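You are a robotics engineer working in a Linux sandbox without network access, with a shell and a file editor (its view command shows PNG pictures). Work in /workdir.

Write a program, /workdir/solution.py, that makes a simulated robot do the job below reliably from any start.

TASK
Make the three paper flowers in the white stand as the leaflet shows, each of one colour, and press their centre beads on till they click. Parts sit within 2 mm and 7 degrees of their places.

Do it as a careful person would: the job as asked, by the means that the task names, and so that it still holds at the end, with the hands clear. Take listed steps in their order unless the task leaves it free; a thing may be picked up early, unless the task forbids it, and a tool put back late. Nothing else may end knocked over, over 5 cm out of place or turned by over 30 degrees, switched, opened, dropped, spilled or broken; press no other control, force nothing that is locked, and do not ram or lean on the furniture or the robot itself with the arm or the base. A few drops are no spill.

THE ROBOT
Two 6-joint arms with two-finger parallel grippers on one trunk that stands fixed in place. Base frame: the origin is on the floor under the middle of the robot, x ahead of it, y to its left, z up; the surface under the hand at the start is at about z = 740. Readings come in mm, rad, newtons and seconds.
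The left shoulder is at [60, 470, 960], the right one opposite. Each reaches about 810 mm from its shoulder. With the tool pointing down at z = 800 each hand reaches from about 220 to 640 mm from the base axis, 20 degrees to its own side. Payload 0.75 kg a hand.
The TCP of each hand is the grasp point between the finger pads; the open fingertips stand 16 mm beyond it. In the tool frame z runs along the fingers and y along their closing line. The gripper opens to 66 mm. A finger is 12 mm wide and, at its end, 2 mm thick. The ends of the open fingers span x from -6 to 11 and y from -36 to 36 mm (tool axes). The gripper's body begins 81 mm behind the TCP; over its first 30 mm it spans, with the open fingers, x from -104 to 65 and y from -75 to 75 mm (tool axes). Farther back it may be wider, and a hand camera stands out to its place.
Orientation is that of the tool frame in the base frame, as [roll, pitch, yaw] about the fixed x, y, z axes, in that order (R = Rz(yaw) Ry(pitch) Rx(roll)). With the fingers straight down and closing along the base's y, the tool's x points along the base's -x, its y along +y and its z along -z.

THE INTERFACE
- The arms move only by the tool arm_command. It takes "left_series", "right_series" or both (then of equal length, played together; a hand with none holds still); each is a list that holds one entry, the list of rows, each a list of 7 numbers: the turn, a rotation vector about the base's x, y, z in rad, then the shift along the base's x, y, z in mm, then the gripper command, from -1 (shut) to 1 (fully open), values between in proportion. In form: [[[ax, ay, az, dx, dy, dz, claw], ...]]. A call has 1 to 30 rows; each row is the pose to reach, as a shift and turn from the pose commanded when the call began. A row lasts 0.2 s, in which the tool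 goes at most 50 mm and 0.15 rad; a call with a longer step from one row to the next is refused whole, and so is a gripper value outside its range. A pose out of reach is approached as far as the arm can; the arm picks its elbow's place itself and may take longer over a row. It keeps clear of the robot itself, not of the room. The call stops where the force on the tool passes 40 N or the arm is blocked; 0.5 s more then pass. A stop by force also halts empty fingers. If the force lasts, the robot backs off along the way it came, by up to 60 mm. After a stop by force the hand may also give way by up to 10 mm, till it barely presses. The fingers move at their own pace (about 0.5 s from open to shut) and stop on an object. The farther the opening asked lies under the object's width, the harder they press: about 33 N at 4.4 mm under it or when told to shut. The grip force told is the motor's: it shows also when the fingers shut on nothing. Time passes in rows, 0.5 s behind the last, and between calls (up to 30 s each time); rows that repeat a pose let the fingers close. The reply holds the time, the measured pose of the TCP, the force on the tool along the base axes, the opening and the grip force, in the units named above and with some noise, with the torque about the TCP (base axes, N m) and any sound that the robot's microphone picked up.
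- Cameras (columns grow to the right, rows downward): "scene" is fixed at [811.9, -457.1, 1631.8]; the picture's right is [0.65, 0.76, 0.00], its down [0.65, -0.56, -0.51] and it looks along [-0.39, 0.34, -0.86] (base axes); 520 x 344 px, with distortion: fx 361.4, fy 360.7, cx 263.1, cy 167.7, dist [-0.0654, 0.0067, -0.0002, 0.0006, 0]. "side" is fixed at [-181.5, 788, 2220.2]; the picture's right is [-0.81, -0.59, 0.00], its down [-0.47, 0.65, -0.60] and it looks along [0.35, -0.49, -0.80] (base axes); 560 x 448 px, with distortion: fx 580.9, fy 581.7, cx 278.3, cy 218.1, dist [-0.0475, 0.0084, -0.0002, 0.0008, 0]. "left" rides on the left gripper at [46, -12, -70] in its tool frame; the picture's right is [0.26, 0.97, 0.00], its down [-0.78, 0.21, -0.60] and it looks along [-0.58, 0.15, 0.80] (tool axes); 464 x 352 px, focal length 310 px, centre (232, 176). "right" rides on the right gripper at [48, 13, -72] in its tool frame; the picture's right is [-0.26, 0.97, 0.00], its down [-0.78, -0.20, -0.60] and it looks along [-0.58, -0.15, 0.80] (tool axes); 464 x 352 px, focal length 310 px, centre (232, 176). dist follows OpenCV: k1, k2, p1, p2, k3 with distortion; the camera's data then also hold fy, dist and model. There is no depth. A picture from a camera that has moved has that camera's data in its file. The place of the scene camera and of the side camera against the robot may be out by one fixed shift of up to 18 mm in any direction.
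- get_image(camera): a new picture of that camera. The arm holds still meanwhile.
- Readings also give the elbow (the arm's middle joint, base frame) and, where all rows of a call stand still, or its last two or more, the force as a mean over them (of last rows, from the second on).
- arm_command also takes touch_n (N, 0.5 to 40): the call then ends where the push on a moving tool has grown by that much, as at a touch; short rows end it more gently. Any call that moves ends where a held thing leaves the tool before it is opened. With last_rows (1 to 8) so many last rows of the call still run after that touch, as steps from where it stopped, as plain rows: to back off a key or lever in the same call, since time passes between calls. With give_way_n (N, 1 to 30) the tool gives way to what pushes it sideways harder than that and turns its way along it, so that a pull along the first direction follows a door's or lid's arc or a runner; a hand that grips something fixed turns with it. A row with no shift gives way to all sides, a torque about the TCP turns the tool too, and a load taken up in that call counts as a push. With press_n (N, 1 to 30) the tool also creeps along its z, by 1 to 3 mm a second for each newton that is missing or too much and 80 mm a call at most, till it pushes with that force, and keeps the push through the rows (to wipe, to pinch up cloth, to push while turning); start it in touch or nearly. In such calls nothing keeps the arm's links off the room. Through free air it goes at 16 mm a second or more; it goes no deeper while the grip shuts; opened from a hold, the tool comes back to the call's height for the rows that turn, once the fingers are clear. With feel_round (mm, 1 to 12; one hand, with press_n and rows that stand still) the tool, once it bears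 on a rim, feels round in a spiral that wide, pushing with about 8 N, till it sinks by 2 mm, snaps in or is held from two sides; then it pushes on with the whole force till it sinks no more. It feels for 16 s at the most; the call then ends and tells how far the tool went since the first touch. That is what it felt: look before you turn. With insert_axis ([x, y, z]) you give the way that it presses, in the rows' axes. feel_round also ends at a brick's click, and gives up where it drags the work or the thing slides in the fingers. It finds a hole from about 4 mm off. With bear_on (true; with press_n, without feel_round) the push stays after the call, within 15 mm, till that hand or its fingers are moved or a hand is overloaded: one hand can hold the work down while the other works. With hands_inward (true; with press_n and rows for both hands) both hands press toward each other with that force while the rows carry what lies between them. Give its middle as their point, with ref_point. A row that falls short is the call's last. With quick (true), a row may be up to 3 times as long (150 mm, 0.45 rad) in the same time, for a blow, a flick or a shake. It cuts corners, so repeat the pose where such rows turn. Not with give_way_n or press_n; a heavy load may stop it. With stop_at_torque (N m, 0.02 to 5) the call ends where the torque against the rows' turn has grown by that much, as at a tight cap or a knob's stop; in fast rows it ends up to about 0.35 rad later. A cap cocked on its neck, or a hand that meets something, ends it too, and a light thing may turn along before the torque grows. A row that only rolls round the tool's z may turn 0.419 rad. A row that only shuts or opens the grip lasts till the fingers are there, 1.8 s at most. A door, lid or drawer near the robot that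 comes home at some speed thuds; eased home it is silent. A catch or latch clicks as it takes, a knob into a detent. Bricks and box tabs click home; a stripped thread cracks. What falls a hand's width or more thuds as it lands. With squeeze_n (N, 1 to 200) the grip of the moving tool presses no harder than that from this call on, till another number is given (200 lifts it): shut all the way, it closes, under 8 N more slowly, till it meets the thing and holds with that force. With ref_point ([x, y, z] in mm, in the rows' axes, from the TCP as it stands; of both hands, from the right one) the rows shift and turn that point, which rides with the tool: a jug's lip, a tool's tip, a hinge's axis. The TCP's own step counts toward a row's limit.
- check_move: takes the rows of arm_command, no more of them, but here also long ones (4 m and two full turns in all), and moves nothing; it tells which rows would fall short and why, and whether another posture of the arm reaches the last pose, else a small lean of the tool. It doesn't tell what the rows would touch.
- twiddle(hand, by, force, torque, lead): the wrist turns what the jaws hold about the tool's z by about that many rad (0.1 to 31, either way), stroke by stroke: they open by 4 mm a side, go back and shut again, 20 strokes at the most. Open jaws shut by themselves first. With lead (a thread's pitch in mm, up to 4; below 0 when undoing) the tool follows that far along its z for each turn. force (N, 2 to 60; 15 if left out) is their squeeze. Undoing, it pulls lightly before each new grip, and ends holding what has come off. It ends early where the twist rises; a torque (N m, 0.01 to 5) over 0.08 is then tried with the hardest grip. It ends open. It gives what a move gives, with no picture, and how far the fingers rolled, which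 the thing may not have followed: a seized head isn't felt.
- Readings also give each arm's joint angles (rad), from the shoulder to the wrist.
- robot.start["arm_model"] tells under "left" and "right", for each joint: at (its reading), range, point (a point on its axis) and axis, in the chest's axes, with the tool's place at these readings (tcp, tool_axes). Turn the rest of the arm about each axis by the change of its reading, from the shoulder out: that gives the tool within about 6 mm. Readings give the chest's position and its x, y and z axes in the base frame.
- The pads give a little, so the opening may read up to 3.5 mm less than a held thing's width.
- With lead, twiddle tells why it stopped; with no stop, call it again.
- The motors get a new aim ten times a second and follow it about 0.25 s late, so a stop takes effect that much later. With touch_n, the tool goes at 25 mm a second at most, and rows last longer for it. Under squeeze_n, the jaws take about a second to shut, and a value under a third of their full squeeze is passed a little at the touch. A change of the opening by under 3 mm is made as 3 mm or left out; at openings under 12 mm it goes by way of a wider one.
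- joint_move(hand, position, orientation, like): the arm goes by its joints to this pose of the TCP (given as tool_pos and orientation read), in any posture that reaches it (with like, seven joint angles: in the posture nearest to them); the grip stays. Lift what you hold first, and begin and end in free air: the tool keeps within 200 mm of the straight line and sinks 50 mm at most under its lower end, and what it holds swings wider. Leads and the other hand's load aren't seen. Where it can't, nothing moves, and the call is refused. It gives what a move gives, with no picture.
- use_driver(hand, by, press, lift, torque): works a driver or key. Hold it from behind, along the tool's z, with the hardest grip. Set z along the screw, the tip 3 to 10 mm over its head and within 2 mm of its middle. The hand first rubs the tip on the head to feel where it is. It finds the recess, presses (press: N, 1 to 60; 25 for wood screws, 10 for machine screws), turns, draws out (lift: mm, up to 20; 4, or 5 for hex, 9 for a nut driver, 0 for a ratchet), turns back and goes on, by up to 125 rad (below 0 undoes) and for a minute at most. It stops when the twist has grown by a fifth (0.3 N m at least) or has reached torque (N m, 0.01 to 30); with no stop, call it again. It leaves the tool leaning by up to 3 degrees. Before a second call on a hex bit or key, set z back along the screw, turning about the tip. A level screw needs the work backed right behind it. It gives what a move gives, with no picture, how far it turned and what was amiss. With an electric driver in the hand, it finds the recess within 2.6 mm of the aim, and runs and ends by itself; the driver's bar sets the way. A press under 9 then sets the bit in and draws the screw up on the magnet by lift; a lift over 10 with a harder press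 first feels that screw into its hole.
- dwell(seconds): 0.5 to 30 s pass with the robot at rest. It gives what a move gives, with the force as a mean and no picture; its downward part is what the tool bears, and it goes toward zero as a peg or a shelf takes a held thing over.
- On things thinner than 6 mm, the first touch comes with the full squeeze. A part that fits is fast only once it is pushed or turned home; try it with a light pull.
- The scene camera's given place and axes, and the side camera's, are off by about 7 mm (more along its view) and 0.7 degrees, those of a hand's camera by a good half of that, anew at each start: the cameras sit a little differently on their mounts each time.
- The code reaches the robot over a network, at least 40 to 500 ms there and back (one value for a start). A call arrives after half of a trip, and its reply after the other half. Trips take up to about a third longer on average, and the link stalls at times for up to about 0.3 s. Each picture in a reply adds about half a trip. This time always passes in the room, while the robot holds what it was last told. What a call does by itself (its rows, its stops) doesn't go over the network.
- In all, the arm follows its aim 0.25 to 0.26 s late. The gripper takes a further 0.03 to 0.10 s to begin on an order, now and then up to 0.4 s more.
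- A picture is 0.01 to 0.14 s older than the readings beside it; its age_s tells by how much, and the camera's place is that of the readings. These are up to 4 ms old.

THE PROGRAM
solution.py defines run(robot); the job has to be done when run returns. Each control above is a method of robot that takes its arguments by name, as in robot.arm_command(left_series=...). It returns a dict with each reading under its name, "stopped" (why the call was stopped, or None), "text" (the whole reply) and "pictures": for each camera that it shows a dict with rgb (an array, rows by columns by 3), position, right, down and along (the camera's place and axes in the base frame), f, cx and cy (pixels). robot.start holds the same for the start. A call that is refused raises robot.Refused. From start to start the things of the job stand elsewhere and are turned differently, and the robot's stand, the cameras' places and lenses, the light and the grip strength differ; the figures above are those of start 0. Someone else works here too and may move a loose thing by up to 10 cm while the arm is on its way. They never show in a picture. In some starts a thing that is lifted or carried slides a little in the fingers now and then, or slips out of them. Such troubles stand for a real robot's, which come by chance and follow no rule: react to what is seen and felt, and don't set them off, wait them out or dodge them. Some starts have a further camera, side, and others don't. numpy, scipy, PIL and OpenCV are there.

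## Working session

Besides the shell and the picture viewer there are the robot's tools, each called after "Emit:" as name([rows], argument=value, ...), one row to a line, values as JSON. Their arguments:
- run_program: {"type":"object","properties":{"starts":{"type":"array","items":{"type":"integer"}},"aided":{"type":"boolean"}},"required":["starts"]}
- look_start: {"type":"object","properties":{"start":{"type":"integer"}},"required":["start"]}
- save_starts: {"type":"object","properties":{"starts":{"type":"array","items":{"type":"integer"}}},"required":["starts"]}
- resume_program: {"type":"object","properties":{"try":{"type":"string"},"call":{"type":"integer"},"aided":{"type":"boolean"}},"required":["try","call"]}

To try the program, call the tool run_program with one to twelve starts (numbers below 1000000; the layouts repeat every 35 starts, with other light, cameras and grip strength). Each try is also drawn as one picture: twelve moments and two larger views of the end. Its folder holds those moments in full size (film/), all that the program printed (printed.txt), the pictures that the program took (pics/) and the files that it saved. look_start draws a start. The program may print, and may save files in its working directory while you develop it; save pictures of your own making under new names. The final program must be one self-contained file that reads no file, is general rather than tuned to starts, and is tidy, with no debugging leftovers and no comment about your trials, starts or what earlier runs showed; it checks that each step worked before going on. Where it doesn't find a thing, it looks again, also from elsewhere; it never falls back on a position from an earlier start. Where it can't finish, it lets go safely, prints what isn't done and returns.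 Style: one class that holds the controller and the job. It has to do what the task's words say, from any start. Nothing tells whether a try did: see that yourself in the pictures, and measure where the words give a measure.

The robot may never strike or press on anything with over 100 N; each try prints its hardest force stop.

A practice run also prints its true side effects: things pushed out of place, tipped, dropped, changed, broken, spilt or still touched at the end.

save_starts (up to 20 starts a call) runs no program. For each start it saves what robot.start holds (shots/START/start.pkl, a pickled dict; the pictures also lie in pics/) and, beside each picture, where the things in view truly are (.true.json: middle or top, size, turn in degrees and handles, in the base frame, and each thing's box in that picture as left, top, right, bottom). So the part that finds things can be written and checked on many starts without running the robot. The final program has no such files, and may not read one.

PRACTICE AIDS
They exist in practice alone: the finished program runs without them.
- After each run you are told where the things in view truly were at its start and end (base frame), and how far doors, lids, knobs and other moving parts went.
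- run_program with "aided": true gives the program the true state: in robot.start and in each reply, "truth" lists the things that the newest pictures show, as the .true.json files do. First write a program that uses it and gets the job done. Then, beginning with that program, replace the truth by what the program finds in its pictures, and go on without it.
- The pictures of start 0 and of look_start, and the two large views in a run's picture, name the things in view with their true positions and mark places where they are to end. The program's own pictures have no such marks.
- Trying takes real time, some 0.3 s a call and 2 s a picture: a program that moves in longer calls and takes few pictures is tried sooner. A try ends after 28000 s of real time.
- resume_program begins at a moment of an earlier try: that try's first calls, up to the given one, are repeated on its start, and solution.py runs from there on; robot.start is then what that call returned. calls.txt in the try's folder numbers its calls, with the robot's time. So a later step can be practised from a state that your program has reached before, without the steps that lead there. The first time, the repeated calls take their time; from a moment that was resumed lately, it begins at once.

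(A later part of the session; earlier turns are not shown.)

```bash
cd /workdir; cat src/c1_vision.py src/c2_find.py
```

```text
# ---------------------------------------------------------------- seeing

def blur(image, sigma):
    return cv2.GaussianBlur(np.asarray(image, np.float32), (0, 0), sigma)


def grow(mask, pixels):
    """Widens a mask by so many pixels, or narrows it if that is below zero."""
    disc = cv2.getStructuringElement(cv2.MORPH_ELLIPSE, (2 * abs(pixels) + 1,) * 2)
    return (cv2.dilate if pixels > 0 else cv2.erode)(mask.astype(np.uint8), disc) > 0


def white_of(rgb):
    """The colour of the brightest neutral things in a picture."""
    pixels = cv2.blur(rgb.astype(np.float32), (5, 5)).reshape(-1, 3)
    floor = pixels.min(1)
    return np.median(pixels[floor >= np.percentile(floor, 94)], 0)


def colour_mask(shot, colour):
    """Pixels of one hue, whatever their brightness."""
    if colour not in shot.masks:
        smooth = blur(shot.image, 0.8) + 0.015
        red, blue = np.log(smooth[..., 0] / smooth[..., 1]), np.log(smooth[..., 2] / smooth[..., 1])
        hue, least = np.radians(TINTS[colour][0]), TINTS[colour][1]
        strength = red * np.cos(hue) + blue * np.sin(hue)
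        stray = np.abs(blue * np.cos(hue) - red * np.sin(hue))
        shot.masks[colour] = ((strength > least) & (stray < 0.04 + 0.24 * strength)
                              & (smooth.max(2) > 0.08) & shot.clear)
    return shot.masks[colour]


def blobs(mask, least):
    """The mask's connected patches, each as an array of (column, row)."""
    count, labels = cv2.connectedComponents(grow(grow(mask, 1), -1).astype(np.uint8))
    sizes = np.bincount(labels.ravel(), minlength=count)
    return [np.argwhere(labels == k)[:, ::-1].astype(float) for k in range(1, count) if sizes[k] >= least]


def project(shot, points):
    local = apply(invert(shot.pose), points)
    return local[..., :2] / np.maximum(local[..., 2:], 5.0) * shot.focal + shot.centre


def rays(shot, pixels):
    flat = (np.asarray(pixels, float) - shot.centre) / shot.focal
    return np.concatenate([flat, np.ones_like(flat[..., :1])], -1) @ shot.pose[:3, :3].T


def on_level(shot, pixels, height):
    """Where the pixels' rays meet a level plane."""
    eye, ways = shot.pose[:3, 3], rays(shot, pixels)
    return eye + ways * ((height - eye[2]) / np.minimum(ways[..., 2], -0.05))[..., None]


def scale_at(shot, point):
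    """Pixels a millimetre at a point."""
    return shot.focal / max(apply(invert(shot.pose), point)[2], 5.0)


def window(shot, points, margin):
    """The part of the picture round some points, as left, top, right, bottom."""
    pixels, size = project(shot, points), shot.image.shape[1::-1]
    low = np.clip(pixels.min(0) - margin, 0, size).astype(int)
    return (*low, *np.clip(pixels.max(0) + margin + 1, 0, size).astype(int))


def crop(image, box):
    return image[box[1]:box[3], box[0]:box[2]]


def render(shot, shape, pose, box, sigma=1.0):
    """How much of each pixel in the box the shape covers."""
    size, fine = (box[2] - box[0], box[3] - box[1]), 3
    pixels = ((project(shot, apply(pose, shape.points)) - box[:2] + 0.5) * fine - 0.5) * 16
    pieces = np.split(np.round(pixels).astype(np.int32), shape.cuts)
    canvas = np.zeros((size[1] * fine, size[0] * fine), np.uint8)
    for piece in pieces[:shape.solids]:
        cv2.fillConvexPoly(canvas, cv2.convexHull(piece), 255, 8, 4)
    for piece in pieces[shape.solids:shape.solids + shape.sheets]:
        cv2.fillPoly(canvas, [piece], 255, 8, 4)
    rims = pieces[shape.solids + shape.sheets:]
    for pair in zip(rims[::2], rims[1::2]):
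        area, common = cv2.intersectConvexConvex(*(cv2.convexHull(rim.astype(np.float32)) for rim in pair))
        if area > 0:
            cv2.fillConvexPoly(canvas, np.round(common).astype(np.int32), 0, 8, 4)
    return blur(cv2.resize(canvas, size, interpolation=cv2.INTER_AREA), sigma) / 255


def unmix(image, model, clear):
    """Each pixel's share of the thing's colour against the colour beside it, and how sure that is."""
    def local_colour(where):
        weight = (where & clear).astype(np.float32)
        return blur(image * weight[..., None], 2.5) / (blur(weight, 2.5)[..., None] + 1e-6), blur(weight, 2.5) > 0.01

    (inner, has_inner), (outer, has_outer) = local_colour(model > 0.88), local_colour(model < 0.06)
    ii, io, oo = (inner * inner).sum(2), (inner * outer).sum(2), (outer * outer).sum(2)
    pi, po = (image * inner).sum(2), (image * outer).sum(2)
    slack = 2e-3 * ii * oo / (ii + oo + 1e-6) + 1e-5
    ii, io, oo, pi, po = ii + slack, io + slack, oo + slack, pi + slack, po + slack
    own, other = np.maximum(pi * oo - po * io, 0), np.maximum(po * ii - pi * io, 0)
    contrast = (ii * oo - io * io) / np.maximum(ii, oo)
    return own / (own + other + 1e-12), contrast / (contrast + 0.03 ** 2) * (has_inner & has_outer & clear)


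def fit(shape, colours, pose, shots, trust=(30.0, 30.0, 0.6, 1.0), stages=(3.0, 1.5, 0, 0)):
    """Moves a shape till its outline matches the pictures.

    A stage above zero matches the colour masks blurred by so many pixels, a zero the fine edges.
    Trust is the expected error of the given pose: place and height (mm), tilt and spin (rad).
    Returns the pose and the share of the outline's area that still disagrees.
    """
    first, miss = pose, 9.0
    stiffness = np.diag(1 / np.repeat(trust, (2, 1, 2, 1)) ** 2)

    def moved(start, step):
        axes = start[:3, :3] @ turn(step[3:])
        return frame(apply(start, shape.centre) + step[:3] - axes @ shape.centre, axes)

    for stage in stages:
        sigma, views = max(stage, 1.0), []
        for shot in shots:
            box = window(shot, apply(pose, shape.points), 6 + 3 * stage)
            if min(box[2] - box[0], box[3] - box[1]) < 10:
                continue
            clear = crop(shot.clear, box)
            mask = crop(np.any([colour_mask(shot, colour) for colour in colours], 0), box)
            if stage:
                seen, weight = blur(mask, sigma) / (blur(clear, sigma) + 1e-6), clear.astype(np.float32)
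            else:
                seen, weight = unmix(crop(shot.image, box), render(shot, shape, pose, box), clear)
            views.append((shot, box, seen, weight, mask))
        if not views:
            return pose, 9.0
        pixel = sigma / scale_at(views[0][0], apply(pose, shape.centre))
        probes = np.diag([0.6 * pixel] * 3 + [2.5 * pixel / shape.size] * 3)
        for _ in range(4 if stage else 2):
            gone = np.r_[apply(pose, shape.centre) - apply(first, shape.centre),
                         first[:3, :3].T @ turn_between(first, pose)]
            normal, pull = stiffness.copy(), -stiffness @ gone
            for shot, box, seen, weight, _ in views:
                error = seen - render(shot, shape, pose, box, sigma)
                slopes = np.array([(render(shot, shape, moved(pose, probe), box, sigma)
                                    - render(shot, shape, moved(pose, -probe), box, sigma)).ravel() / (2 * probe.sum())
                                   for probe in probes])
                weighted = slopes * (4 * sigma * weight / (1 + (error / 0.4) ** 2)).ravel()
                normal += weighted @ slopes.T
                pull += weighted @ error.ravel()
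            step = np.linalg.solve(normal, pull)
            step /= max(1.0, length(step[3:]) / 0.3)
            pose = moved(pose, step)
            if (np.abs(step) < 0.3 * probes.diagonal()).all():
                break
    wrong = total = 0.0
    for shot, box, _, _, mask in views:
        model, clear = render(shot, shape, pose, box), crop(shot.clear, box)
        near = grow(model > 0.5, 4) & clear
        wrong += np.clip(np.abs(blur(mask, 1.0) - model) * 2 - 0.5, 0, 1)[near].sum()
        total += model[clear].sum()
    return pose, wrong / total if total > 20 else 9.0


def refit(kind, colour, pose, shots, reach=3.0):
    """Fits a part near its known pose; it keeps its height and tilt unless the pictures clearly tell otherwise."""
    shape, spin = SHAPES[kind], 1e-4 if kind in ROUND else 0.2
    free, free_miss = fit(shape, [colour], pose, shots, (reach, 3, 0.15, spin), (reach + 1, 2, 0, 0))
    start = frame([*apply(free, shape.centre)[:2], apply(pose, shape.centre)[2]], pose[:3, :3]) @ frame(-shape.centre)
    start = start @ frame(axes=rotation(2, (pose[:3, :3].T @ turn_between(pose, free))[2]))
    kept, kept_miss = fit(shape, [colour], start, shots, (2, 1e-3, 1e-4, spin), (1.5, 0, 0))
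    changed = abs((apply(free, shape.centre) - apply(kept, shape.centre))[2]) > 2.5 or free[:3, 2] @ pose[:3, 2] < 0.996
    return (free, free_miss) if changed and free_miss < kept_miss - 0.01 else (kept, kept_miss)


def petal_guesses(shot, colour):
    """Flat-lying cups or collars that could explain the patches of one colour."""
    guesses = []
    for pixels in blobs(colour_mask(shot, colour), 60):
        spots = on_level(shot, pixels, BOARD_Z + 6)
        middle = spots.mean(0)
        offsets = (spots - middle)[:, :2]
        radii = length(offsets)
        reach = np.percentile(radii, 97) * 1.03
        if not 10 < reach < 38:
            continue
        outer = radii > 0.75 * reach
        spin = np.angle((radii[outer] ** 4 * np.exp(6j * heading(offsets[outer]))).sum()) / 6
        kinds = ["collar"] if colour == "green" else sorted(CUPS, key=lambda k: abs(np.log(SHAPES[k].radius / reach)))
        guesses.append((kinds[0], frame(middle - 6 * UP, rotation(2, spin))))
    return guesses


def sample(image, pixels, outside=0):
    """The image's values at the pixels."""
    columns, rows = np.moveaxis(np.round(np.clip(pixels, -9, 9999)).astype(int), -1, 0)
    inside = (columns >= 0) & (columns < image.shape[1]) & (rows >= 0) & (rows < image.shape[0])
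    values = image[np.where(inside, rows, 0), np.where(inside, columns, 0)]
    values[~inside] = outside
    return values


def shown(shot, shape, pose):
    """The share of a shape that is in the picture and not behind a finger."""
    return sample(shot.clear, project(shot, apply(pose, shape.points))).mean()


def without(shot, *bodies):
    """The same picture with the convex hulls of some sets of points left out."""
    hidden = np.zeros(shot.clear.shape, np.uint8)
    for points in bodies:
        if apply(invert(shot.pose), points)[:, 2].max() > 5:
            cv2.fillConvexPoly(hidden, cv2.convexHull(np.round(project(shot, points)).astype(np.int32)), 1)
    clear = shot.clear & (hidden == 0)
    return Record(**{**vars(shot), "clear": clear, "masks": {name: mask & clear for name, mask in shot.masks.items()}})


# ---------------------------------------------------------------- finding things

# The table is mapped on a level grid, with x along the rows and y along the columns.
CELL = 2.0
GRID = np.stack(np.meshgrid(np.arange(200, 841, CELL), np.arange(-560, 561, CELL), indexing="ij"), -1)


def from_above(shots, picture_of, height):
    """What each picture shows at the grid's points at one height; NaN where it doesn't show them."""
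    views = []
    for shot in shots:
        to_world = np.array([[0, CELL, GRID[0, 0, 0]], [CELL, 0, GRID[0, 0, 1]], [0, 0, height], [0, 0, 1]])
        lens = np.array([[shot.focal, 0, shot.centre[0]], [0, shot.focal, shot.centre[1]], [0, 0, 1]])
        picture = np.where(shot.clear, picture_of(shot), np.nan).astype(np.float32)
        views.append(cv2.warpPerspective(picture, lens @ invert(shot.pose)[:3] @ to_world, GRID.shape[1::-1],
                                         flags=cv2.WARP_INVERSE_MAP | cv2.INTER_LINEAR, borderValue=np.nan))
    return np.array(views)


def mean_view(shots, picture_of, height):
    """The mean of the views from above; it fades to zero where few pictures see."""
    views = from_above(shots, picture_of, height)
    return (np.nansum(views, 0) / (np.isfinite(views).sum(0) + 0.25)).astype(np.float32)


def votes(shots, colour, height):
    return mean_view(shots, lambda shot: colour_mask(shot, colour), height)


def edge_view(shots, height):
    """The slopes, along x and y, of how much the table looks like white board."""
    def whiteness(shot):
        logs = np.log(blur(shot.image, 1.0) + 0.03)
        return logs[..., 0] - 0.5 * logs[..., 1]

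    views = from_above(shots, whiteness, height)
    slopes = [np.clip(np.gradient(views, axis=axis), -0.05, 0.05) / 0.05 for axis in (1, 2)]
    return [(np.nansum(slope, 0) / (np.isfinite(slope).sum(0) + 0.5)).astype(np.float32) for slope in slopes]


def best_match(maps, pattern, reach, angles, allowed=True):
    """The level pose at which a pattern, a function of its own coordinates and its angle, fits the maps best."""
    steps = np.arange(-(reach // CELL), reach // CELL + 1) * CELL
    offsets = np.stack(np.meshgrid(steps, steps, indexing="ij"), -1)

    def attempt(angle):
        kernels = pattern(*np.moveaxis(offsets @ rotation(2, angle)[:2, :2], -1, 0), angle)
        score = sum(cv2.filter2D(values, -1, np.float32(kernel), borderType=cv2.BORDER_CONSTANT)
                    for values, kernel in zip(maps, kernels))
        cell = np.unravel_index(np.argmax(np.where(allowed, score, -np.inf)), score.shape)
        return score[cell], angle, cell

    coarse = max(map(attempt, angles))[1]
    score, angle, cell = max(map(attempt, coarse + (angles[1] - angles[0]) * np.linspace(-0.6, 0.6, 7)))
    return score, frame([*GRID[cell], 0], rotation(2, angle))


def outline_pattern(half_u, half_v):
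    """The inward slopes along the edges of a bright rectangle."""
    def pattern(u, v, angle):
        along_u = -np.sign(u) * np.exp(-((np.abs(u) - half_u) / 3) ** 2) * (np.abs(v) < half_v)
        along_v = -np.sign(v) * np.exp(-((np.abs(v) - half_v) / 3) ** 2) * (np.abs(u) < half_u)
        total = np.abs(along_u).sum() + np.abs(along_v).sum()
        return np.tensordot(rotation(2, angle)[:2, :2], [along_u, along_v], 1) / total
    return pattern


def card_pattern(u, v, _):
    beyond = np.maximum(np.abs(u) - 98, np.abs(v) - 27)
    inside, border = beyond < 0, (beyond > 0) & (beyond < 6)
    return [inside / inside.sum() - 0.5 * border / border.sum()]


def find_boards(shots):
    slopes, angles = edge_view(shots, BOARD_Z), np.radians(np.arange(-15, 16, 1.5))
    found = [best_match(slopes, outline_pattern(*BOARD_HALF), 190, angles, GRID[..., 1] * MIRROR[side] > 100)
             for side in SIDES]
    return [pose for _, pose in found]


def find_easel(shots):
    """The middle of the leaflet's lower edge, with x pointing into it."""
    def pattern(u, v, angle):
        edge = np.exp(-(u / 4) ** 2) * (np.abs(v) < 205)
        return np.multiply.outer([np.cos(angle), np.sin(angle)], edge / edge.sum())

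    allowed = (GRID[..., 0] > 600) & (np.abs(GRID[..., 1]) < 200)
    return best_match(edge_view(shots, TABLE_Z + 3), pattern, 210, np.radians(np.arange(-30, 31, 1.5)), allowed)[1]


def easel_body(easel):
    """The corners of the space that the leaflet and its prop take up."""
    return apply(easel, np.r_[box_corners((-3, 190), (-215, 215), [TABLE_Z]), box_corners((125, 145), (-215, 215), [1005])])


def find_card(shots, height, allowed=True):
    """The pose of the card's upper face if it lies level at that height, else None."""
    score, pose = best_match([votes(shots, "green", height)], card_pattern, 112, np.radians(np.arange(0, 180, 4)), allowed)
    return shifted(pose, height * UP) if score > 0.45 else None


def dots(shot, size):
    """How much darker each pixel is than its surroundings, for spots up to a size in pixels."""
    grey = blur(shot.image.mean(2), 0.7)
    around = cv2.morphologyEx(grey, cv2.MORPH_CLOSE, cv2.getStructuringElement(cv2.MORPH_ELLIPSE, (size | 1,) * 2))
    return 1 - grey / (around + 1e-3)


def find_bare_stand(shots, allowed=True):
    """The stand by its three holes and its outline."""
    def holes(shot):
        return dots(shot, int(16 * shot.focal / (shot.pose[2, 3] - STAND_Z)))

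    def pattern(u, v, angle):
        spots = sum(np.exp(-((u - k * PITCH) ** 2 + v ** 2) / 3 ** 2) for k in (-1, 0, 1))
        plain = (np.abs(u) < 95) & (np.abs(v) < 22)
        return [spots / spots.sum() - 3 * plain / plain.sum(), *outline_pattern(*STAND_HALF)(u, v, angle)]

    maps = [mean_view(shots, holes, STAND_Z - 3), *edge_view(shots, STAND_Z)]
    score, pose = best_match(maps, pattern, 116, np.radians(np.arange(0, 180, 3)), allowed)
    return shifted(pose, STAND_Z * UP) if score > 0.35 else None


def find_dressed_stand(shots, allowed):
    """The stand by the card in it, of which the flowers may hide much."""
    def covered(shot):
        return np.any([colour_mask(shot, colour) for colour in COLOURS], 0)

    bare = [Record(**{**vars(shot), "clear": shot.clear & ~grow(covered(shot), 2), "masks": {}}) for shot in shots]
    return find_card(bare, STAND_Z, allowed)


def peaks(values, least, apart, most):
    """The places of a map's highest peaks."""
    values, places = values.copy(), []
    while values.max() > least and len(places) < most:
        places.append(GRID[np.unravel_index(np.argmax(values), values.shape)])
        values[length(GRID - places[-1]) < apart] = 0
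    return places


def best_views(shots, shape, pose, count=3):
    """The pictures that show the most of a shape, largest."""
    worth = [shown(shot, shape, pose) ** 4 * scale_at(shot, pose[:3, 3]) for shot in shots]
    return [shots[k] for k in np.argsort(worth)[::-1][:count] if shown(shots[k], shape, pose) > 0.5]


def resting(shape, place, axes, floor):
    """The pose of a shape with its middle over a place and its lowest point on the floor."""
    pose = frame([*place[:2], 0] - axes @ shape.centre, axes)
    return shifted(pose, (floor - lowest(shape, pose)) * UP)


def lowest(shape, pose):
    return apply(pose, shape.points)[:, 2].min()


def lying_guesses(kind):
    """Rounds of orientations that a loose part may have, the likeliest first."""
    quarters = np.arange(4) * np.pi / 2
    if kind == "bead":
        return [[np.eye(3), *(rotation(2, quarters + 0.4) @ rotation(1, np.pi / 2))]]
    if kind == "stem":
        return [rotation(2, np.arange(16) * np.pi / 8) @ rotation(1, np.pi / 2)]
    spins = rotation(2, np.arange(3) * SIXTH / 3)
    return [spins, [rotation(2, a) @ rotation(1, 0.6) @ spin for a in quarters for spin in spins[:2]]]


def fit_loose(kinds, colour, place, floor, shots):
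    """The best fit, as (miss, kind, pose), of a part that lies near a place, any way round."""
    shape = SHAPES[kinds[0]]
    views = best_views(shots, shape, resting(shape, place, lying_guesses(kinds[0])[0][0], floor))
    trust = (8.0, 8.0, 0.6, 1e-3 if kinds[0] in ROUND else 1.0)
    best = 9.0, None, None
    for doubt, guesses in zip((0.0, 0.01), lying_guesses(kinds[0])):
        if not views or best[0] < 0.08 or 0.7 < best[0] < 9:
            break
        tries = [(*fit(SHAPES[kind], [colour], resting(SHAPES[kind], place, axes, floor), views[:2], trust, (2.5,)), kind)
                 for kind in kinds for axes in guesses]
        for pose, _, kind in sorted(tries, key=lambda attempt: attempt[1])[:3 if kinds[0] in ROUND else 2]:
            pose, miss = fit(SHAPES[kind], [colour], pose, views, trust, (1.2, 0))
            if miss + doubt < best[0] and -12 < lowest(SHAPES[kind], pose) - floor < 17:
                best = miss + doubt, kind, pose
    return best


def find_loose(shots, colour, kinds, floor, allowed):
    """Parts of one colour, one for each of the kinds, that lie at about a floor's height, as (kind, pose)."""
    found, kinds = [], list(kinds)
    seen = votes(shots, colour, floor + 7) * allowed
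    for _ in range(len(kinds) + 3):
        likely = blur(seen, 2) - blur(seen, 9) if "bead" in kinds else blur(seen, 7 / CELL)
        if not kinds or likely.max() < 0.1:
            break
        place = GRID[np.unravel_index(np.argmax(likely), likely.shape)]
        miss, kind, pose = fit_loose(sorted(set(kinds)), colour, place, floor, shots)
        print('loose', colour, place, kind, round(float(miss), 3))  # DEBUG
        seen[length(GRID - place) < 12] = 0
        if miss < (0.3 if kind in ROUND else 0.2):
            found.append((kind, pose))
            kinds.remove(kind)
            for *spot, _, radius in as_balls(kind, pose):
                seen[length(GRID - spot) < radius + 8] = 0
    return found


def plainness(shots):
    """For each point of the grid, how far the table round it is bare and flat."""
    def smoothness(shot):
        slopes = np.array(np.gradient(np.log(blur(shot.image, 1.0) + 0.03), axis=(0, 1)))
        return 1 - np.minimum(np.sqrt((slopes ** 2).sum((0, 3))) / 0.08, 1)

    plain = np.pad(mean_view(shots, smoothness, (TABLE_Z + BOARD_Z) / 2) > 0.6, 1)
    return CELL * cv2.distanceTransform(plain.astype(np.uint8), cv2.DIST_L2, 5)[1:-1, 1:-1]


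def on_grid(values, points):
    """A map's values under some points."""
    return sample(values, (points[..., 1::-1] - GRID[0, 0, ::-1]) / CELL)


def block_under(foot):
    return foot[:3, 3] * [1, 1, 0] + box_corners((-12, 12), (-12, 12), (BOARD_Z, BOARD_Z + BLOCK))


def find_standing_stems(shots):
    """Stems that stand in their blocks."""
    shaft = np.mean([votes(shots, "green", BOARD_Z + height) for height in (35, 50, 65, 80, 92)], 0)
    block = blur(votes(shots, "wood", BOARD_Z + BLOCK - 4), 3)
    seen = (blur(shaft, 0.7) - blur(shaft, 4)) * (block > 0.15)
    return [frame([*place, BOARD_Z]) for place in peaks(seen, 0.28, 25, 3)]


def smooth_sample(image, pixels):
    pixels = np.asarray(pixels, np.float32).reshape(len(pixels), -1, 2)
    return cv2.remap(image, pixels[..., 0], pixels[..., 1], cv2.INTER_LINEAR, borderMode=cv2.BORDER_REPLICATE)


def find_hole(shot, guess, reach):
    """The middle of a countersunk hole of the stand within reach of a guess, at the guess's height, or None."""
    shade = np.log(blur(shot.image.mean(2), 0.5) + 0.02)
    outward = ring(1, 0, count=32)

    def rim(places, radius, sunk):
        inner, outer = (project(shot, places[:, None] + outward * (radius + step) - sunk * UP) for step in (-0.35, 0.35))
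        rise = np.tanh((smooth_sample(shade, outer) - smooth_sample(shade, inner)) / 0.15)
        return (rise * sample(shot.clear, outer)).mean(1)

    for span, step in ((reach, 0.4), (0.5, 0.08)):
        steps = np.arange(-span, span + 0.01, step)
        places = guess + box_corners(steps, steps, [0])
        scores = rim(places, 4.1, 0.9) + 0.7 * rim(places, 5.15, 0)
        guess = places[np.argmax(scores)]
    print('hole score', scores.max().round(2))  # DEBUG
    return guess if scores.max() > 0.5 else None


def woodenness(logs):
    """How much logarithms of colours look like the pins' pale wood, from 0 to 1."""
    red, blue = logs[..., 0] - logs[..., 1], logs[..., 2] - logs[..., 1]
    strength, stray = 0.47 * red - 0.88 * blue, 0.88 * red + 0.47 * blue
    return (np.exp(-(stray / (0.05 + 0.15 * np.abs(strength))) ** 2)
            * np.clip(np.minimum(strength - 0.02, 0.7 - strength) / 0.08, 0, 1))


def find_pin(shot, guess, reach):
    """The middle of a pin's top within reach of a guess, at the guess's height, or None."""
    logs = np.log(blur(shot.image, 0.5) + 0.03)
    outward = ring(1, 0, count=32)
    far = np.clip(1.3 + 3 * outward @ unit((guess - shot.pose[:3, 3]) * [1, 1, 0]), 0, 1)
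    for span, step in ((reach, 0.35), (0.45, 0.075)):
        steps = np.arange(-span, span + 0.01, step)
        places = guess + box_corners(steps, steps, [0])
        pixels = [project(shot, places[:, None] + outward * radius - sunk * UP)
                  for radius, sunk in ((1.0, 0.0), (2.1, 0.7), (2.9, 1.0), (3.5, 1.0))]
        top, inner, outer, beyond = (smooth_sample(logs, spots) for spots in pixels)
        edge = np.tanh(length(outer - inner) / 0.35) * sample(shot.clear, pixels[2])
        wooden = np.maximum(woodenness(top), np.clip(top.min(-1) / 0.1 + 0.5, 0, 1)).mean(1) + woodenness(inner).mean(1)
        scores = edge * (0.25 + far * (1 - woodenness(beyond)))
        scores = scores.sum(1) / (0.25 + far).sum() * np.sqrt(wooden / 2)
        guess = places[np.argmax(scores)]
    print('pin score', scores.max().round(2))  # DEBUG
    return guess if scores.max() > 0.5 else None


def meeting_point(sightings, height, doubt):
    """Where the rays from pictures through points meet, at about a known height."""
    normal, pull = np.outer(UP, UP) / doubt ** 2, UP * height / doubt ** 2
    for shot, point in sightings:
        way = unit(point - shot.pose[:3, 3])
        across = (np.eye(3) - np.outer(way, way)) / 0.2 ** 2
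        normal, pull = normal + across, pull + across @ point
    return np.linalg.solve(normal, pull)


def stalk_view(shot, pose, *clutter):
    """A picture made fit for matching a stem's green part: its shoulder counts even before the fingers, its pin doesn't."""
    everything = Record(**{**vars(shot), "clear": np.ones_like(shot.clear), "masks": {}})
    shoulder = ~without(everything, apply(pose, ring(10, SHOULDER_Z))).clear
    everything.clear = without(shot, *clutter).clear | (shoulder & ~grow(shot.clear, 5))
    return without(everything, apply(pose, rings((3.3, SHOULDER_Z), (3.5, STEM + 1))))
```

```bash
cd /workdir; cat src/d_head.py src/e_calib.py src/f_move.py
```

```text
# ---------------------------------------------------------------- the job

# How far joint offsets, link lengths, base place, base tilt, camera place and camera turn may be off.
ARM_ERRORS = np.array([.015, .015, .015, .06, .04, .06, 3, 3, 4, 4, 4, .006, .006, .5, .5, .5, .004, .004, .004])
FINGERTIPS = np.array([3.6, 0.0, 16.0])
# Where each hand looks at the whole table from: x, y, z, the lean's azimuth off the radial one, its tilt (degrees).
OVERVIEW = {
    "left": ((480, 385, 1105, 15, 35), (405, 200, 1020, 20, 40), (490, 260, 980, 30, 50), (335, -80, 975, 35, 50),
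             (290, 105, 1000, 110, 50), (330, 330, 960, 175, 15), (300, 425, 1075, 160, 15),
             (465, 385, 1030, -170, 20), (480, 315, 1020, -160, 20), (445, 155, 990, -140, 15)),
    "right": ((470, -415, 1065, -20, 30), (550, -410, 1035, -15, 45), (545, -235, 1010, -25, 50),
              (385, -85, 980, -20, 50), (310, 110, 1035, -50, 50), (440, -115, 1080, -75, 30),
              (530, -300, 990, -110, 35), (370, -50, 985, -145, 5), (480, -240, 985, 200, 5), (300, -205, 1050, 150, 20)),
}


class Florist:
    """Controls both arms and does the job. A step that goes wrong raises RuntimeError and is tried again."""

    def __init__(self, robot):
        self.robot = robot
        self.arms = {}
        for side in SIDES:
            picture = robot.start["pictures"][side]
            axes = Rotation.from_matrix(np.transpose([picture[name] for name in ("right", "down", "along")]))
            tool = forward(side, read_joints(robot.start, side))
            self.arms[side] = Record(mount=invert(tool) @ frame(picture["position"], axes.as_matrix()),
                                     white=white_of(picture["rgb"]), aim=tool, grip=1.0, bias=np.zeros(6),
                                     roughness=np.ones(6), synced=False, parked=False, held=None, shot=None)
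            self.set_errors(side, np.zeros(len(ARM_ERRORS)), [])
        self.take_readings(robot.start)
        self.overview = []
        self.rounds = 0
        self.troubled = False
        self.boards, self.blocks, self.easel, self.plain = [], [], None, None
        self.fixtures = np.zeros((0, 4))
        self.stand = Record(kind="stand", pose=None, sure=False)
        self.flowers = [Record(colour=colour, x=x, depth=depth, lean=np.zeros(3), parts={}) for colour, x, depth in FLOWERS]
        stock = [("card", "green"), *[("stem", "green")] * 3, *[("collar", "green")] * 3,
                 *((kind, colour) for colour in COLOURS for kind in CUPS), *[("bead", "brown")] * 3]
        self.parts = [Record(kind=kind, colour=colour, pose=None, last=None, sure=False, placed=False) for kind, colour in stock]

    # ------------------------------------------------------------ calibration

    def arm_parts(self, side, errors=None):
        """An arm's true base, joint offsets, link lengths and camera mount."""
        arm = self.arms[side]
        e = (arm.errors if errors is None else errors) * ARM_ERRORS
        base = frame(SHOULDER[side] + e[8:11], turn([e[11], e[12], 0])) @ frame(-SHOULDER[side])
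        mount = frame(FINGERTIPS + e[13:16], turn(e[16:19])) @ frame(-FINGERTIPS) @ arm.mount
        return Record(base=base, offsets=e[:6], links=LINKS + [e[6], e[7], 0], mount=mount)

    def tool_pose(self, side, joints=None, model=None):
        """Where the tool truly is at these joint readings."""
        model = model or self.arms[side].model
        joints = self.arms[side].joints if joints is None else joints
        return model.base @ forward(side, joints + model.offsets, model.links)

    def joints_for(self, side, pose):
        """The joint readings at which the tool truly has this pose."""
        model = self.arms[side].model
        return inverse(side, invert(model.base) @ pose, model.links) - model.offsets

    def set_errors(self, side, errors, shots):
        arm = self.arms[side]
        arm.errors = errors
        arm.model = self.arm_parts(side)
        for shot in shots:
            if shot.side == side:
                shot.tool = self.tool_pose(side, shot.joints)
                shot.pose = shot.tool @ arm.model.mount

    def find_fingers(self, side, shots):
        """Places the camera on the hand by the outline of the open fingers, which stay dark in all pictures."""
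        arm = self.arms[side]
        dark = np.max([shot.image for shot in shots], 0).max(2) < 0.48
        filled = np.zeros(dark.shape, np.uint8)
        for pixels in blobs(grow(grow(dark, -3), 3), 3000):
            cv2.fillConvexPoly(filled, cv2.convexHull(pixels.astype(np.int32)), 1)
        view = Record(**vars(shots[0]))
        view.pose, view.clear = arm.mount, np.zeros(dark.shape, bool)
        view.clear[:270, 25:-25] = True
        view.masks = {"finger": grow(filled, -3) | (dark & grow(filled, 3))}
        pose, miss = fit(finger_shape(OPEN, roots=False), ["finger"], frame(), [view], (8, 8, 5e-4, 5e-4), (10, 4, 1.5, 1))
        if miss > 0.05:
            return False
        arm.mount = invert(pose) @ arm.mount
        self.set_errors(side, arm.errors, shots)
        for shot in shots:
            shot.clear, shot.masks = self.past_fingers(shot), {}
        return True

    def past_fingers(self, shot):
        """The pixels that the fingers leave free."""
        height, width = shot.image.shape[:2]
        return ~grow(render(shot, finger_shape(shot.opening), shot.tool, (0, 0, width, height)) > 0.3, 2)

    @staticmethod
    def landmarks_in(shots):
        """Cups and collars that are wholly in view, as points in the cameras' frames."""
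        marks = []
        for shot in shots:
            for colour in (*COLOURS, "green"):
                for kind, guess in petal_guesses(shot, colour):
                    shape = SHAPES[kind]
                    if shown(shot, shape, guess) < 0.85:
                        continue
                    pose, miss = fit(shape, [colour], guess, [shot], stages=(2.5, 0, 0))
                    if miss < 0.06 and shown(shot, shape, pose) > 0.93:
                        marks.append(Record(shot=shot, colour=colour, lift=shape.centre[2], level=pose[2, 2] > 0.985,
                                            local=apply(invert(shot.pose) @ pose, shape.centre)))
        return marks

    def guess_wrist(self, side, marks):
        """The wrist offsets at which the pictures agree best on where the landmarks lie."""
        steps = np.arange(-3.5, 3.6, 0.45)
        tries = np.zeros((len(steps) ** 3, 6))
        tries[:, 3:] = box_corners(steps, steps, steps)
        joints = np.array([mark.shot.joints for mark in marks]) + (tries * ARM_ERRORS[:6])[:, None]
        cameras = forward(side, joints) @ self.arms[side].mount
        ways = (cameras[..., :3, :3] @ np.array([mark.local for mark in marks])[..., None])[..., 0]
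        spots = cameras[..., :2, 3] + ways[..., :2] * (BOARD_Z + 4 - cameras[..., 2:3, 3]) / ways[..., 2:]
        score = -0.05 * (tries ** 2).sum(1)
        for i, a in enumerate(marks):
            for j, b in enumerate(marks[:i]):
                if a.colour == b.colour and a.shot is not b.shot:
                    score += np.exp(-(length(spots[:, i] - spots[:, j]) / 12) ** 2)
        return np.r_[tries[np.argmax(score)], np.zeros(len(ARM_ERRORS) - 6)]

    def adjust(self, marks, gate, use_range):
        """Fits both arms' errors and the landmarks' places to all sightings; returns each arm's good sightings."""
        groups = []
        for mark in marks:
            spot = on_level(mark.shot, project(mark.shot, apply(mark.shot.pose, mark.local)), BOARD_Z + 4)
            near = [g for g in groups if g.colour == mark.colour and length(np.mean(g.spots, 0) - spot) < gate]
            if not near:
                near = [Record(colour=mark.colour, spots=[], marks=[])]
                groups += near
            near[0].spots.append(spot)
            near[0].marks.append(mark)
        groups = [g for g in groups if len(g.marks) > 1]
        if not groups:
            return {side: 0 for side in SIDES}
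        seen = {side: [(k, mark) for k, g in enumerate(groups) for mark in g.marks if mark.shot.side == side]
                for side in SIDES}
        lifts = np.array([np.median([mark.lift for mark in g.marks]) for g in groups])
        level = np.array([np.mean([mark.level for mark in g.marks]) > 0.6 for g in groups])
        floors, doubt, count = np.full(len(groups), BOARD_Z - 2), np.full(len(groups), 5.0), len(ARM_ERRORS)

        def misfits(x, side):
            if not seen[side]:
                return np.zeros((0, 3))
            model = self.arm_parts(side, x[SIDES.index(side) * count:][:count])
            cameras = self.tool_pose(side, np.array([mark.shot.joints for _, mark in seen[side]]), model) @ model.mount
            places = x[2 * count:].reshape(-1, 3)[[k for k, _ in seen[side]]]
            due, got = apply(invert(cameras), places[:, None])[:, 0], np.array([mark.local for _, mark in seen[side]])
            return np.c_[(due[:, :2] / due[:, 2:] - got[:, :2] / got[:, 2:]) / 1e-3,
                         (due[:, 2] / got[:, 2] - 1) / 0.02 * use_range]

        def residuals(x, softness):
            errors = np.concatenate([misfits(x, side) for side in SIDES])
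            squared = (errors ** 2).sum(1, keepdims=True) / softness ** 2 + 1e-9
            return np.r_[(errors * np.sqrt(np.log1p(squared) / squared)).ravel(), x[:2 * count],
                         (x[2 * count + 2::3] - lifts - floors) / doubt]

        x = np.r_[self.arms["left"].errors, self.arms["right"].errors, np.ravel([np.mean(g.spots, 0) for g in groups])]
        for softness in (30, 8, 3):
            x = least_squares(residuals, x, args=(softness,), method="lm", ftol=1e-4).x
        if use_range:
            feet, tries = x[2 * count + 2::3] - lifts, np.linspace(-6, 6, 49)[:, None]
            nearest = np.where(feet + tries > (TABLE_Z + BOARD_Z) / 2, BOARD_Z, TABLE_Z)
            closeness = np.exp(-((feet + tries - nearest) / 1.2) ** 2) * level
            best = np.argmax(closeness.sum(1) - 0.01 * tries[:, 0] ** 2)
            floors, doubt = nearest[best], np.where(closeness[best] > 0.2, 0.7, 8.0)
            x = least_squares(residuals, x, args=(3,), method="lm", ftol=1e-4).x
        for k, side in enumerate(SIDES):
            self.set_errors(side, x[k * count:][:count], self.overview)
        return {side: int((length(misfits(x, side)) < 4).sum()) for side in SIDES}

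    def calibrate(self):
        """Learns from the overview how far each arm and camera truly is from its readings."""
        marks = self.landmarks_in(self.overview)
        for side in SIDES:
            own = [mark for mark in marks if mark.shot.side == side]
            if len(own) < 6:
                return False
            self.set_errors(side, self.guess_wrist(side, own), self.overview)
        self.adjust(marks, 25, False)
        return min(self.adjust(self.landmarks_in(self.overview), 10, True).values()) >= 9

    # ------------------------------------------------------------ moving

    def take_readings(self, reply):
        self.reply = reply
        for side, arm in self.arms.items():
            arm.joints, arm.opening = read_joints(reply, side), reply[side + "_grip_width"]

    def send(self, side, aims, **options):
        """Plays commanded poses, one a row."""
        arm = self.arms[side]
        arm.parked = False
        for first in range(0, len(aims), 21):
            batch = aims[first:first + 21]
            rows = [[*map(float, turn_between(arm.aim, aim)), *map(float, aim[:3, 3] - arm.aim[:3, 3]), arm.grip]
                    for aim in batch]
            self.take_readings(self.robot.arm_command(**{side + "_series": [rows]}, **options))
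            arm.aim = batch[-1]
            if self.reply["stopped"]:
                arm.aim, arm.synced = forward(side, arm.joints - self.band(side, arm.joints).mean(0)), False
                raise RuntimeError(f"the {side} arm stopped ({self.reply['stopped']})")

    def jump(self, side, aim):
        """Goes through free air to a commanded pose, which makes the arm's aim known exactly."""
        self.take_readings(self.robot.joint_move(
            hand=side, position=aim[:3, 3].tolist(), like=joint_readings(side, inverse(side, aim)),
            orientation=Rotation.from_matrix(aim[:3, :3]).as_euler("xyz").tolist()))
        self.arms[side].aim, self.arms[side].synced = aim, True

    def set_opening(self, side, opening):
        """Sets the opening that the next rows ask for."""
        self.arms[side].grip = float(np.clip(2 * opening / OPEN - 1, -1, 1))

    def band(self, side, joints):
        """The least and the most by which each joint at rest leads its command."""
        arm, (sag, friction) = self.arms[side], joint_loads(side, joints)
        return sag + arm.bias + np.outer([-1, 1], friction * arm.roughness)

    def follow(self, side, path):
        """Moves along a finely sampled path of joint readings, with the commands leading by the friction."""
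        arm = self.arms[side]
        bands = np.linspace(self.band(side, path[0]), self.band(side, path[-1]), len(path) - 1)
        lead, commands = path[0] - inverse(side, arm.aim), []
        for before, joints, band in zip(path, path[1:], bands):
            lead = np.clip(lead - 4 * (joints - before), *band)
            commands.append(joints - lead)
        aims, rows = forward(side, np.array(commands)), [arm.aim]
        for k, aim in enumerate(aims[1:]):
            left = length(aims[-1, :3, 3] - aim[:3, 3])
            if (length(aim[:3, 3] - rows[-1][:3, 3]) > min(46, 10 + 0.8 * left)
                    or length(turn_between(rows[-1], aim)) > 0.145):
                rows.append(aims[k])
        self.send(side, rows[1:] + [aims[-1]] * 2)

    def path_through(self, side, poses):
        """Joint readings from the present ones through true poses, finely sampled."""
        knots = [self.arms[side].joints, *(self.joints_for(side, pose) for pose in poses)]
        pieces = [np.linspace(a, b, int(np.abs((b - a) * [1, 1, 1, .5, .5, .4]).sum() / 0.006) + 2)[1:]
                  for a, b in zip(knots, knots[1:])]
        return np.concatenate([knots[:1], *pieces])

    def travel(self, side, pose, alone=True):
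        """Takes the tool to a pose by the lowest way that has room, arriving from above."""
        arm, other = self.arms[side], SIDES[1 - SIDES.index(side)]
        if alone and not self.arms[other].parked:
            self.park(other)
        if not arm.synced:
            self.jump(side, arm.aim)
        start, obstacles, best = self.tool_pose(side), self.obstacles(), None
        opening = max(arm.opening, (arm.grip + 1) * OPEN / 2)
        enough = min(22, self.room(side, np.array([start, pose]), opening, obstacles).min() - 2)
        for height in (0, 830, 880, 930, 980, 1030):
            rise = np.arange(start[2, 3] + 25, height + 25, 25) - start[2, 3]
            fall = np.arange(pose[2, 3] + 12, max(height + 25, pose[2, 3] + 13), 25)[::-1] - pose[2, 3]
            knots = [shifted(start, up * UP) for up in rise] + [shifted(pose, up * UP) for up in fall]
            path = self.path_through(side, [within_reach(side, knot) for knot in knots] + [pose])
            poses = self.tool_pose(side, path[::5])
            away = np.minimum(*(length((poses - end)[:, :3].reshape(-1, 12) * np.tile([80, 80, 80, 1], 3))
                                for end in (start, pose)))
            spare = (self.room(side, poses, opening, obstacles) - np.minimum(enough + 0.15 * away, 25)).min()
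            if best is None or spare > best[0]:
                best = spare, path
            if spare >= 0:
                break
        print('travel', side, height, round(float(best[0]), 1), len(best[1])) if height or best[0] < 0 else None  # DEBUG
        self.follow(side, best[1])

    def park(self, side):
        """Takes a hand out of the other's way."""
        arm = self.arms[side]
        rest = frame([290, 450 * MIRROR[side], 1080], leaning(np.pi, 0))
        if self.overview:
            self.travel(side, rest @ frame(axes=rotation(2, np.clip(arm.joints[5], -2.4, 2.4))), alone=False)
        else:
            self.jump(side, rest)
        arm.parked = True

    def best_aim(self, side, joints, aim, goal, point, seconds):
        """The next command that most surely brings a point of the tool to its place in the goal pose.

        Small turns only unsettle the wrist, so the command keeps its orientation if that is nearly right.
        """
        wanted = self.joints_for(side, goal)
        band, step = self.band(side, wanted), wanted - joints
        fresh = forward(side, wanted - band.mean(0) + np.clip(step / 0.004, -1, 1) * (band[1] - band[0]) / 2)
        if length(turn_between(aim, fresh)) < (0.02 if length(step) > 0.04 else 0.05):
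            fresh = frame(fresh[:3, 3], aim[:3, :3])
        weights = np.array([1, 1, 0.3])
        levers = weights @ jacobian(side, wanted)[:3] ** 2
        draws = np.random.default_rng(0).normal(size=(600, 3))
        draws[0] = 0
        for spread in (3.0, 1.0, 0.3):
            tries = shifted(fresh, draws * spread * [1, 1, 1.5])
            rests, variances = after_friction(joints, inverse(side, tries), band, seconds)
            misses = apply(self.tool_pose(side, rests), point) - apply(goal, point)
            best = np.argmin(misses ** 2 @ weights + variances @ levers)
            fresh = tries[best]
        return fresh, rests[best]

    def glide(self, side, goal, point=FINGERTIPS, pace=8.0, rest=1):
        """Moves straight to a near pose, so many mm a row, rests there for some rows, and learns from the outcome."""
        arm = self.arms[side]
        start, before = self.tool_pose(side), arm.joints
        swing = turn_between(start, goal)
        way = apply(goal, point) - apply(start, point)
        count = int(max(length(way) / pace, length(swing) / 0.08)) + 1
        joints, aims = before, [arm.aim]
        arm.bias *= 0.9
        for k in range(1, count + 1):
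            axes = turn(swing * k / count) @ start[:3, :3]
            pose = frame(apply(start, point) + way * k / count - axes @ point, axes)
            aim, joints = self.best_aim(side, joints, aims[-1], pose, point, 1.0 + 0.2 * rest if k == count else 0.2)
            aims.append(aim)
        self.send(side, aims[1:] + aims[-1:] * rest)
        surprise, step = np.clip(arm.joints - joints, -0.008, 0.008), arm.joints - before
        arm.bias += 0.26 * surprise
        dragged = -np.sign(step) * (np.abs(step) > 0.003) * surprise / joint_loads(side, joints)[1]
        arm.roughness = np.clip(arm.roughness + 0.04 * dragged, 0.7, 1.4)

    def steer(self, side, goal, point=FINGERTIPS, within=(1.0, 1.0), tries=4, pace=8.0):
        """Glides, and corrects, till the tool's point is within so many mm of its place, sideways and in height.

        Returns the miss that is left.
        """
        for k in range(tries + 1):
            miss = apply(self.tool_pose(side), point) - apply(goal, point)
            if k == tries or (length(miss[:2]) < within[0] and abs(miss[2]) < within[1]):
                return miss
            self.glide(side, goal, point, pace, rest=14 if length(miss) < 2 else 1)

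    def rise(self, side, height, pace=7.0):
        self.glide(side, within_reach(side, shifted(self.tool_pose(side), height * UP), 602), pace=pace)

    def resting_parts(self, but=None):
        """The parts, save one, that have a known place and aren't in a hand."""
        skipped = [but, *(arm.held.part for arm in self.arms.values() if arm.held)]
        return [part for part in self.parts if part.pose is not None and not any(part is other for other in skipped)]

    def obstacles(self, but=None):
        """All that is known to stand on the table, as balls: x, y, z, radius."""
        things = [thing for thing in [self.stand, *self.resting_parts(but)] if thing.pose is not None]
        return np.concatenate([self.fixtures, *(as_balls(thing.kind, thing.pose) for thing in things)])

    def room(self, side, poses, opening, obstacles, load=True):
        """For each pose, the least gap from the hand and its load to the obstacles and the boards."""
        held = self.arms[side].held if load else None
        corners = apply(poses, hand_corners(opening))
        gaps = [(corners[..., 2] - (BOARD_Z if load else np.minimum(self.floor_under(corners, 40), BOARD_Z))).min(-1)]
        if load:
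            gaps.append(apply(poses, FINGERTIPS)[:, 2] - BOARD_Z - 4)
        wrists = apply(poses, [0, 0, -90])
        pairs = np.nonzero(length(obstacles[:, :3] - wrists[:, None]) < 200)
        local = np.einsum("nij,ni->nj", poses[pairs[0], :3, :3], obstacles[pairs[1], :3] - poses[pairs[0], :3, 3])
        near = hand_gap(local, opening)
        if held:
            shape = SHAPES[held.part.kind]
            inside = apply(invert(held.pose), local)
            beyond = np.maximum(np.abs(inside - shape.centre) - np.ptp(shape.points, axis=0) / 2, 0)
            near = np.minimum(near, length(beyond))
            gaps.append(apply(poses @ held.pose, shape.balls[:, :3])[..., 2].min(-1) - BOARD_Z - 4)
        gaps = np.min(gaps, 0)
        np.minimum.at(gaps, pairs[0], near - obstacles[pairs[1], 3])
        return gaps

    def look(self, side):
        """A picture from the hand's camera, with the camera's true place."""
        arm, picture = self.arms[side], self.robot.get_image(camera=side)["pictures"][side]
        shot = Record(side=side, image=(picture["rgb"] / arm.white).astype(np.float32), joints=arm.joints,
                      opening=arm.opening, focal=picture["f"], centre=np.array([picture["cx"], picture["cy"]]) - 0.5,
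                      tool=self.tool_pose(side), masks={})
        shot.pose = shot.tool @ arm.model.mount
        shot.clear = self.past_fingers(shot)
        arm.shot = shot
        return shot

    def look_round(self, side, offset):
        """Takes one hand's pictures of the whole table, from its usual places shifted by an offset."""
        shots = []
        self.set_opening(side, OPEN)
        for *place, azimuth, tilt in OVERVIEW[side]:
            azimuth = np.radians(azimuth) + heading(place - SHOULDER[side])
            self.travel(side, within_reach(side, frame(place + offset, leaning(azimuth, np.radians(tilt)))))
            shots.append(self.look(side))
        return shots

    def new_offset(self):
        """A shift that makes each round of pictures differ from those before it."""
        self.rounds += 1
        return apply(frame(axes=rotation(2, 2.4 * self.rounds)), [22.0, 0.0, 0.0]) * (self.rounds > 1)
```

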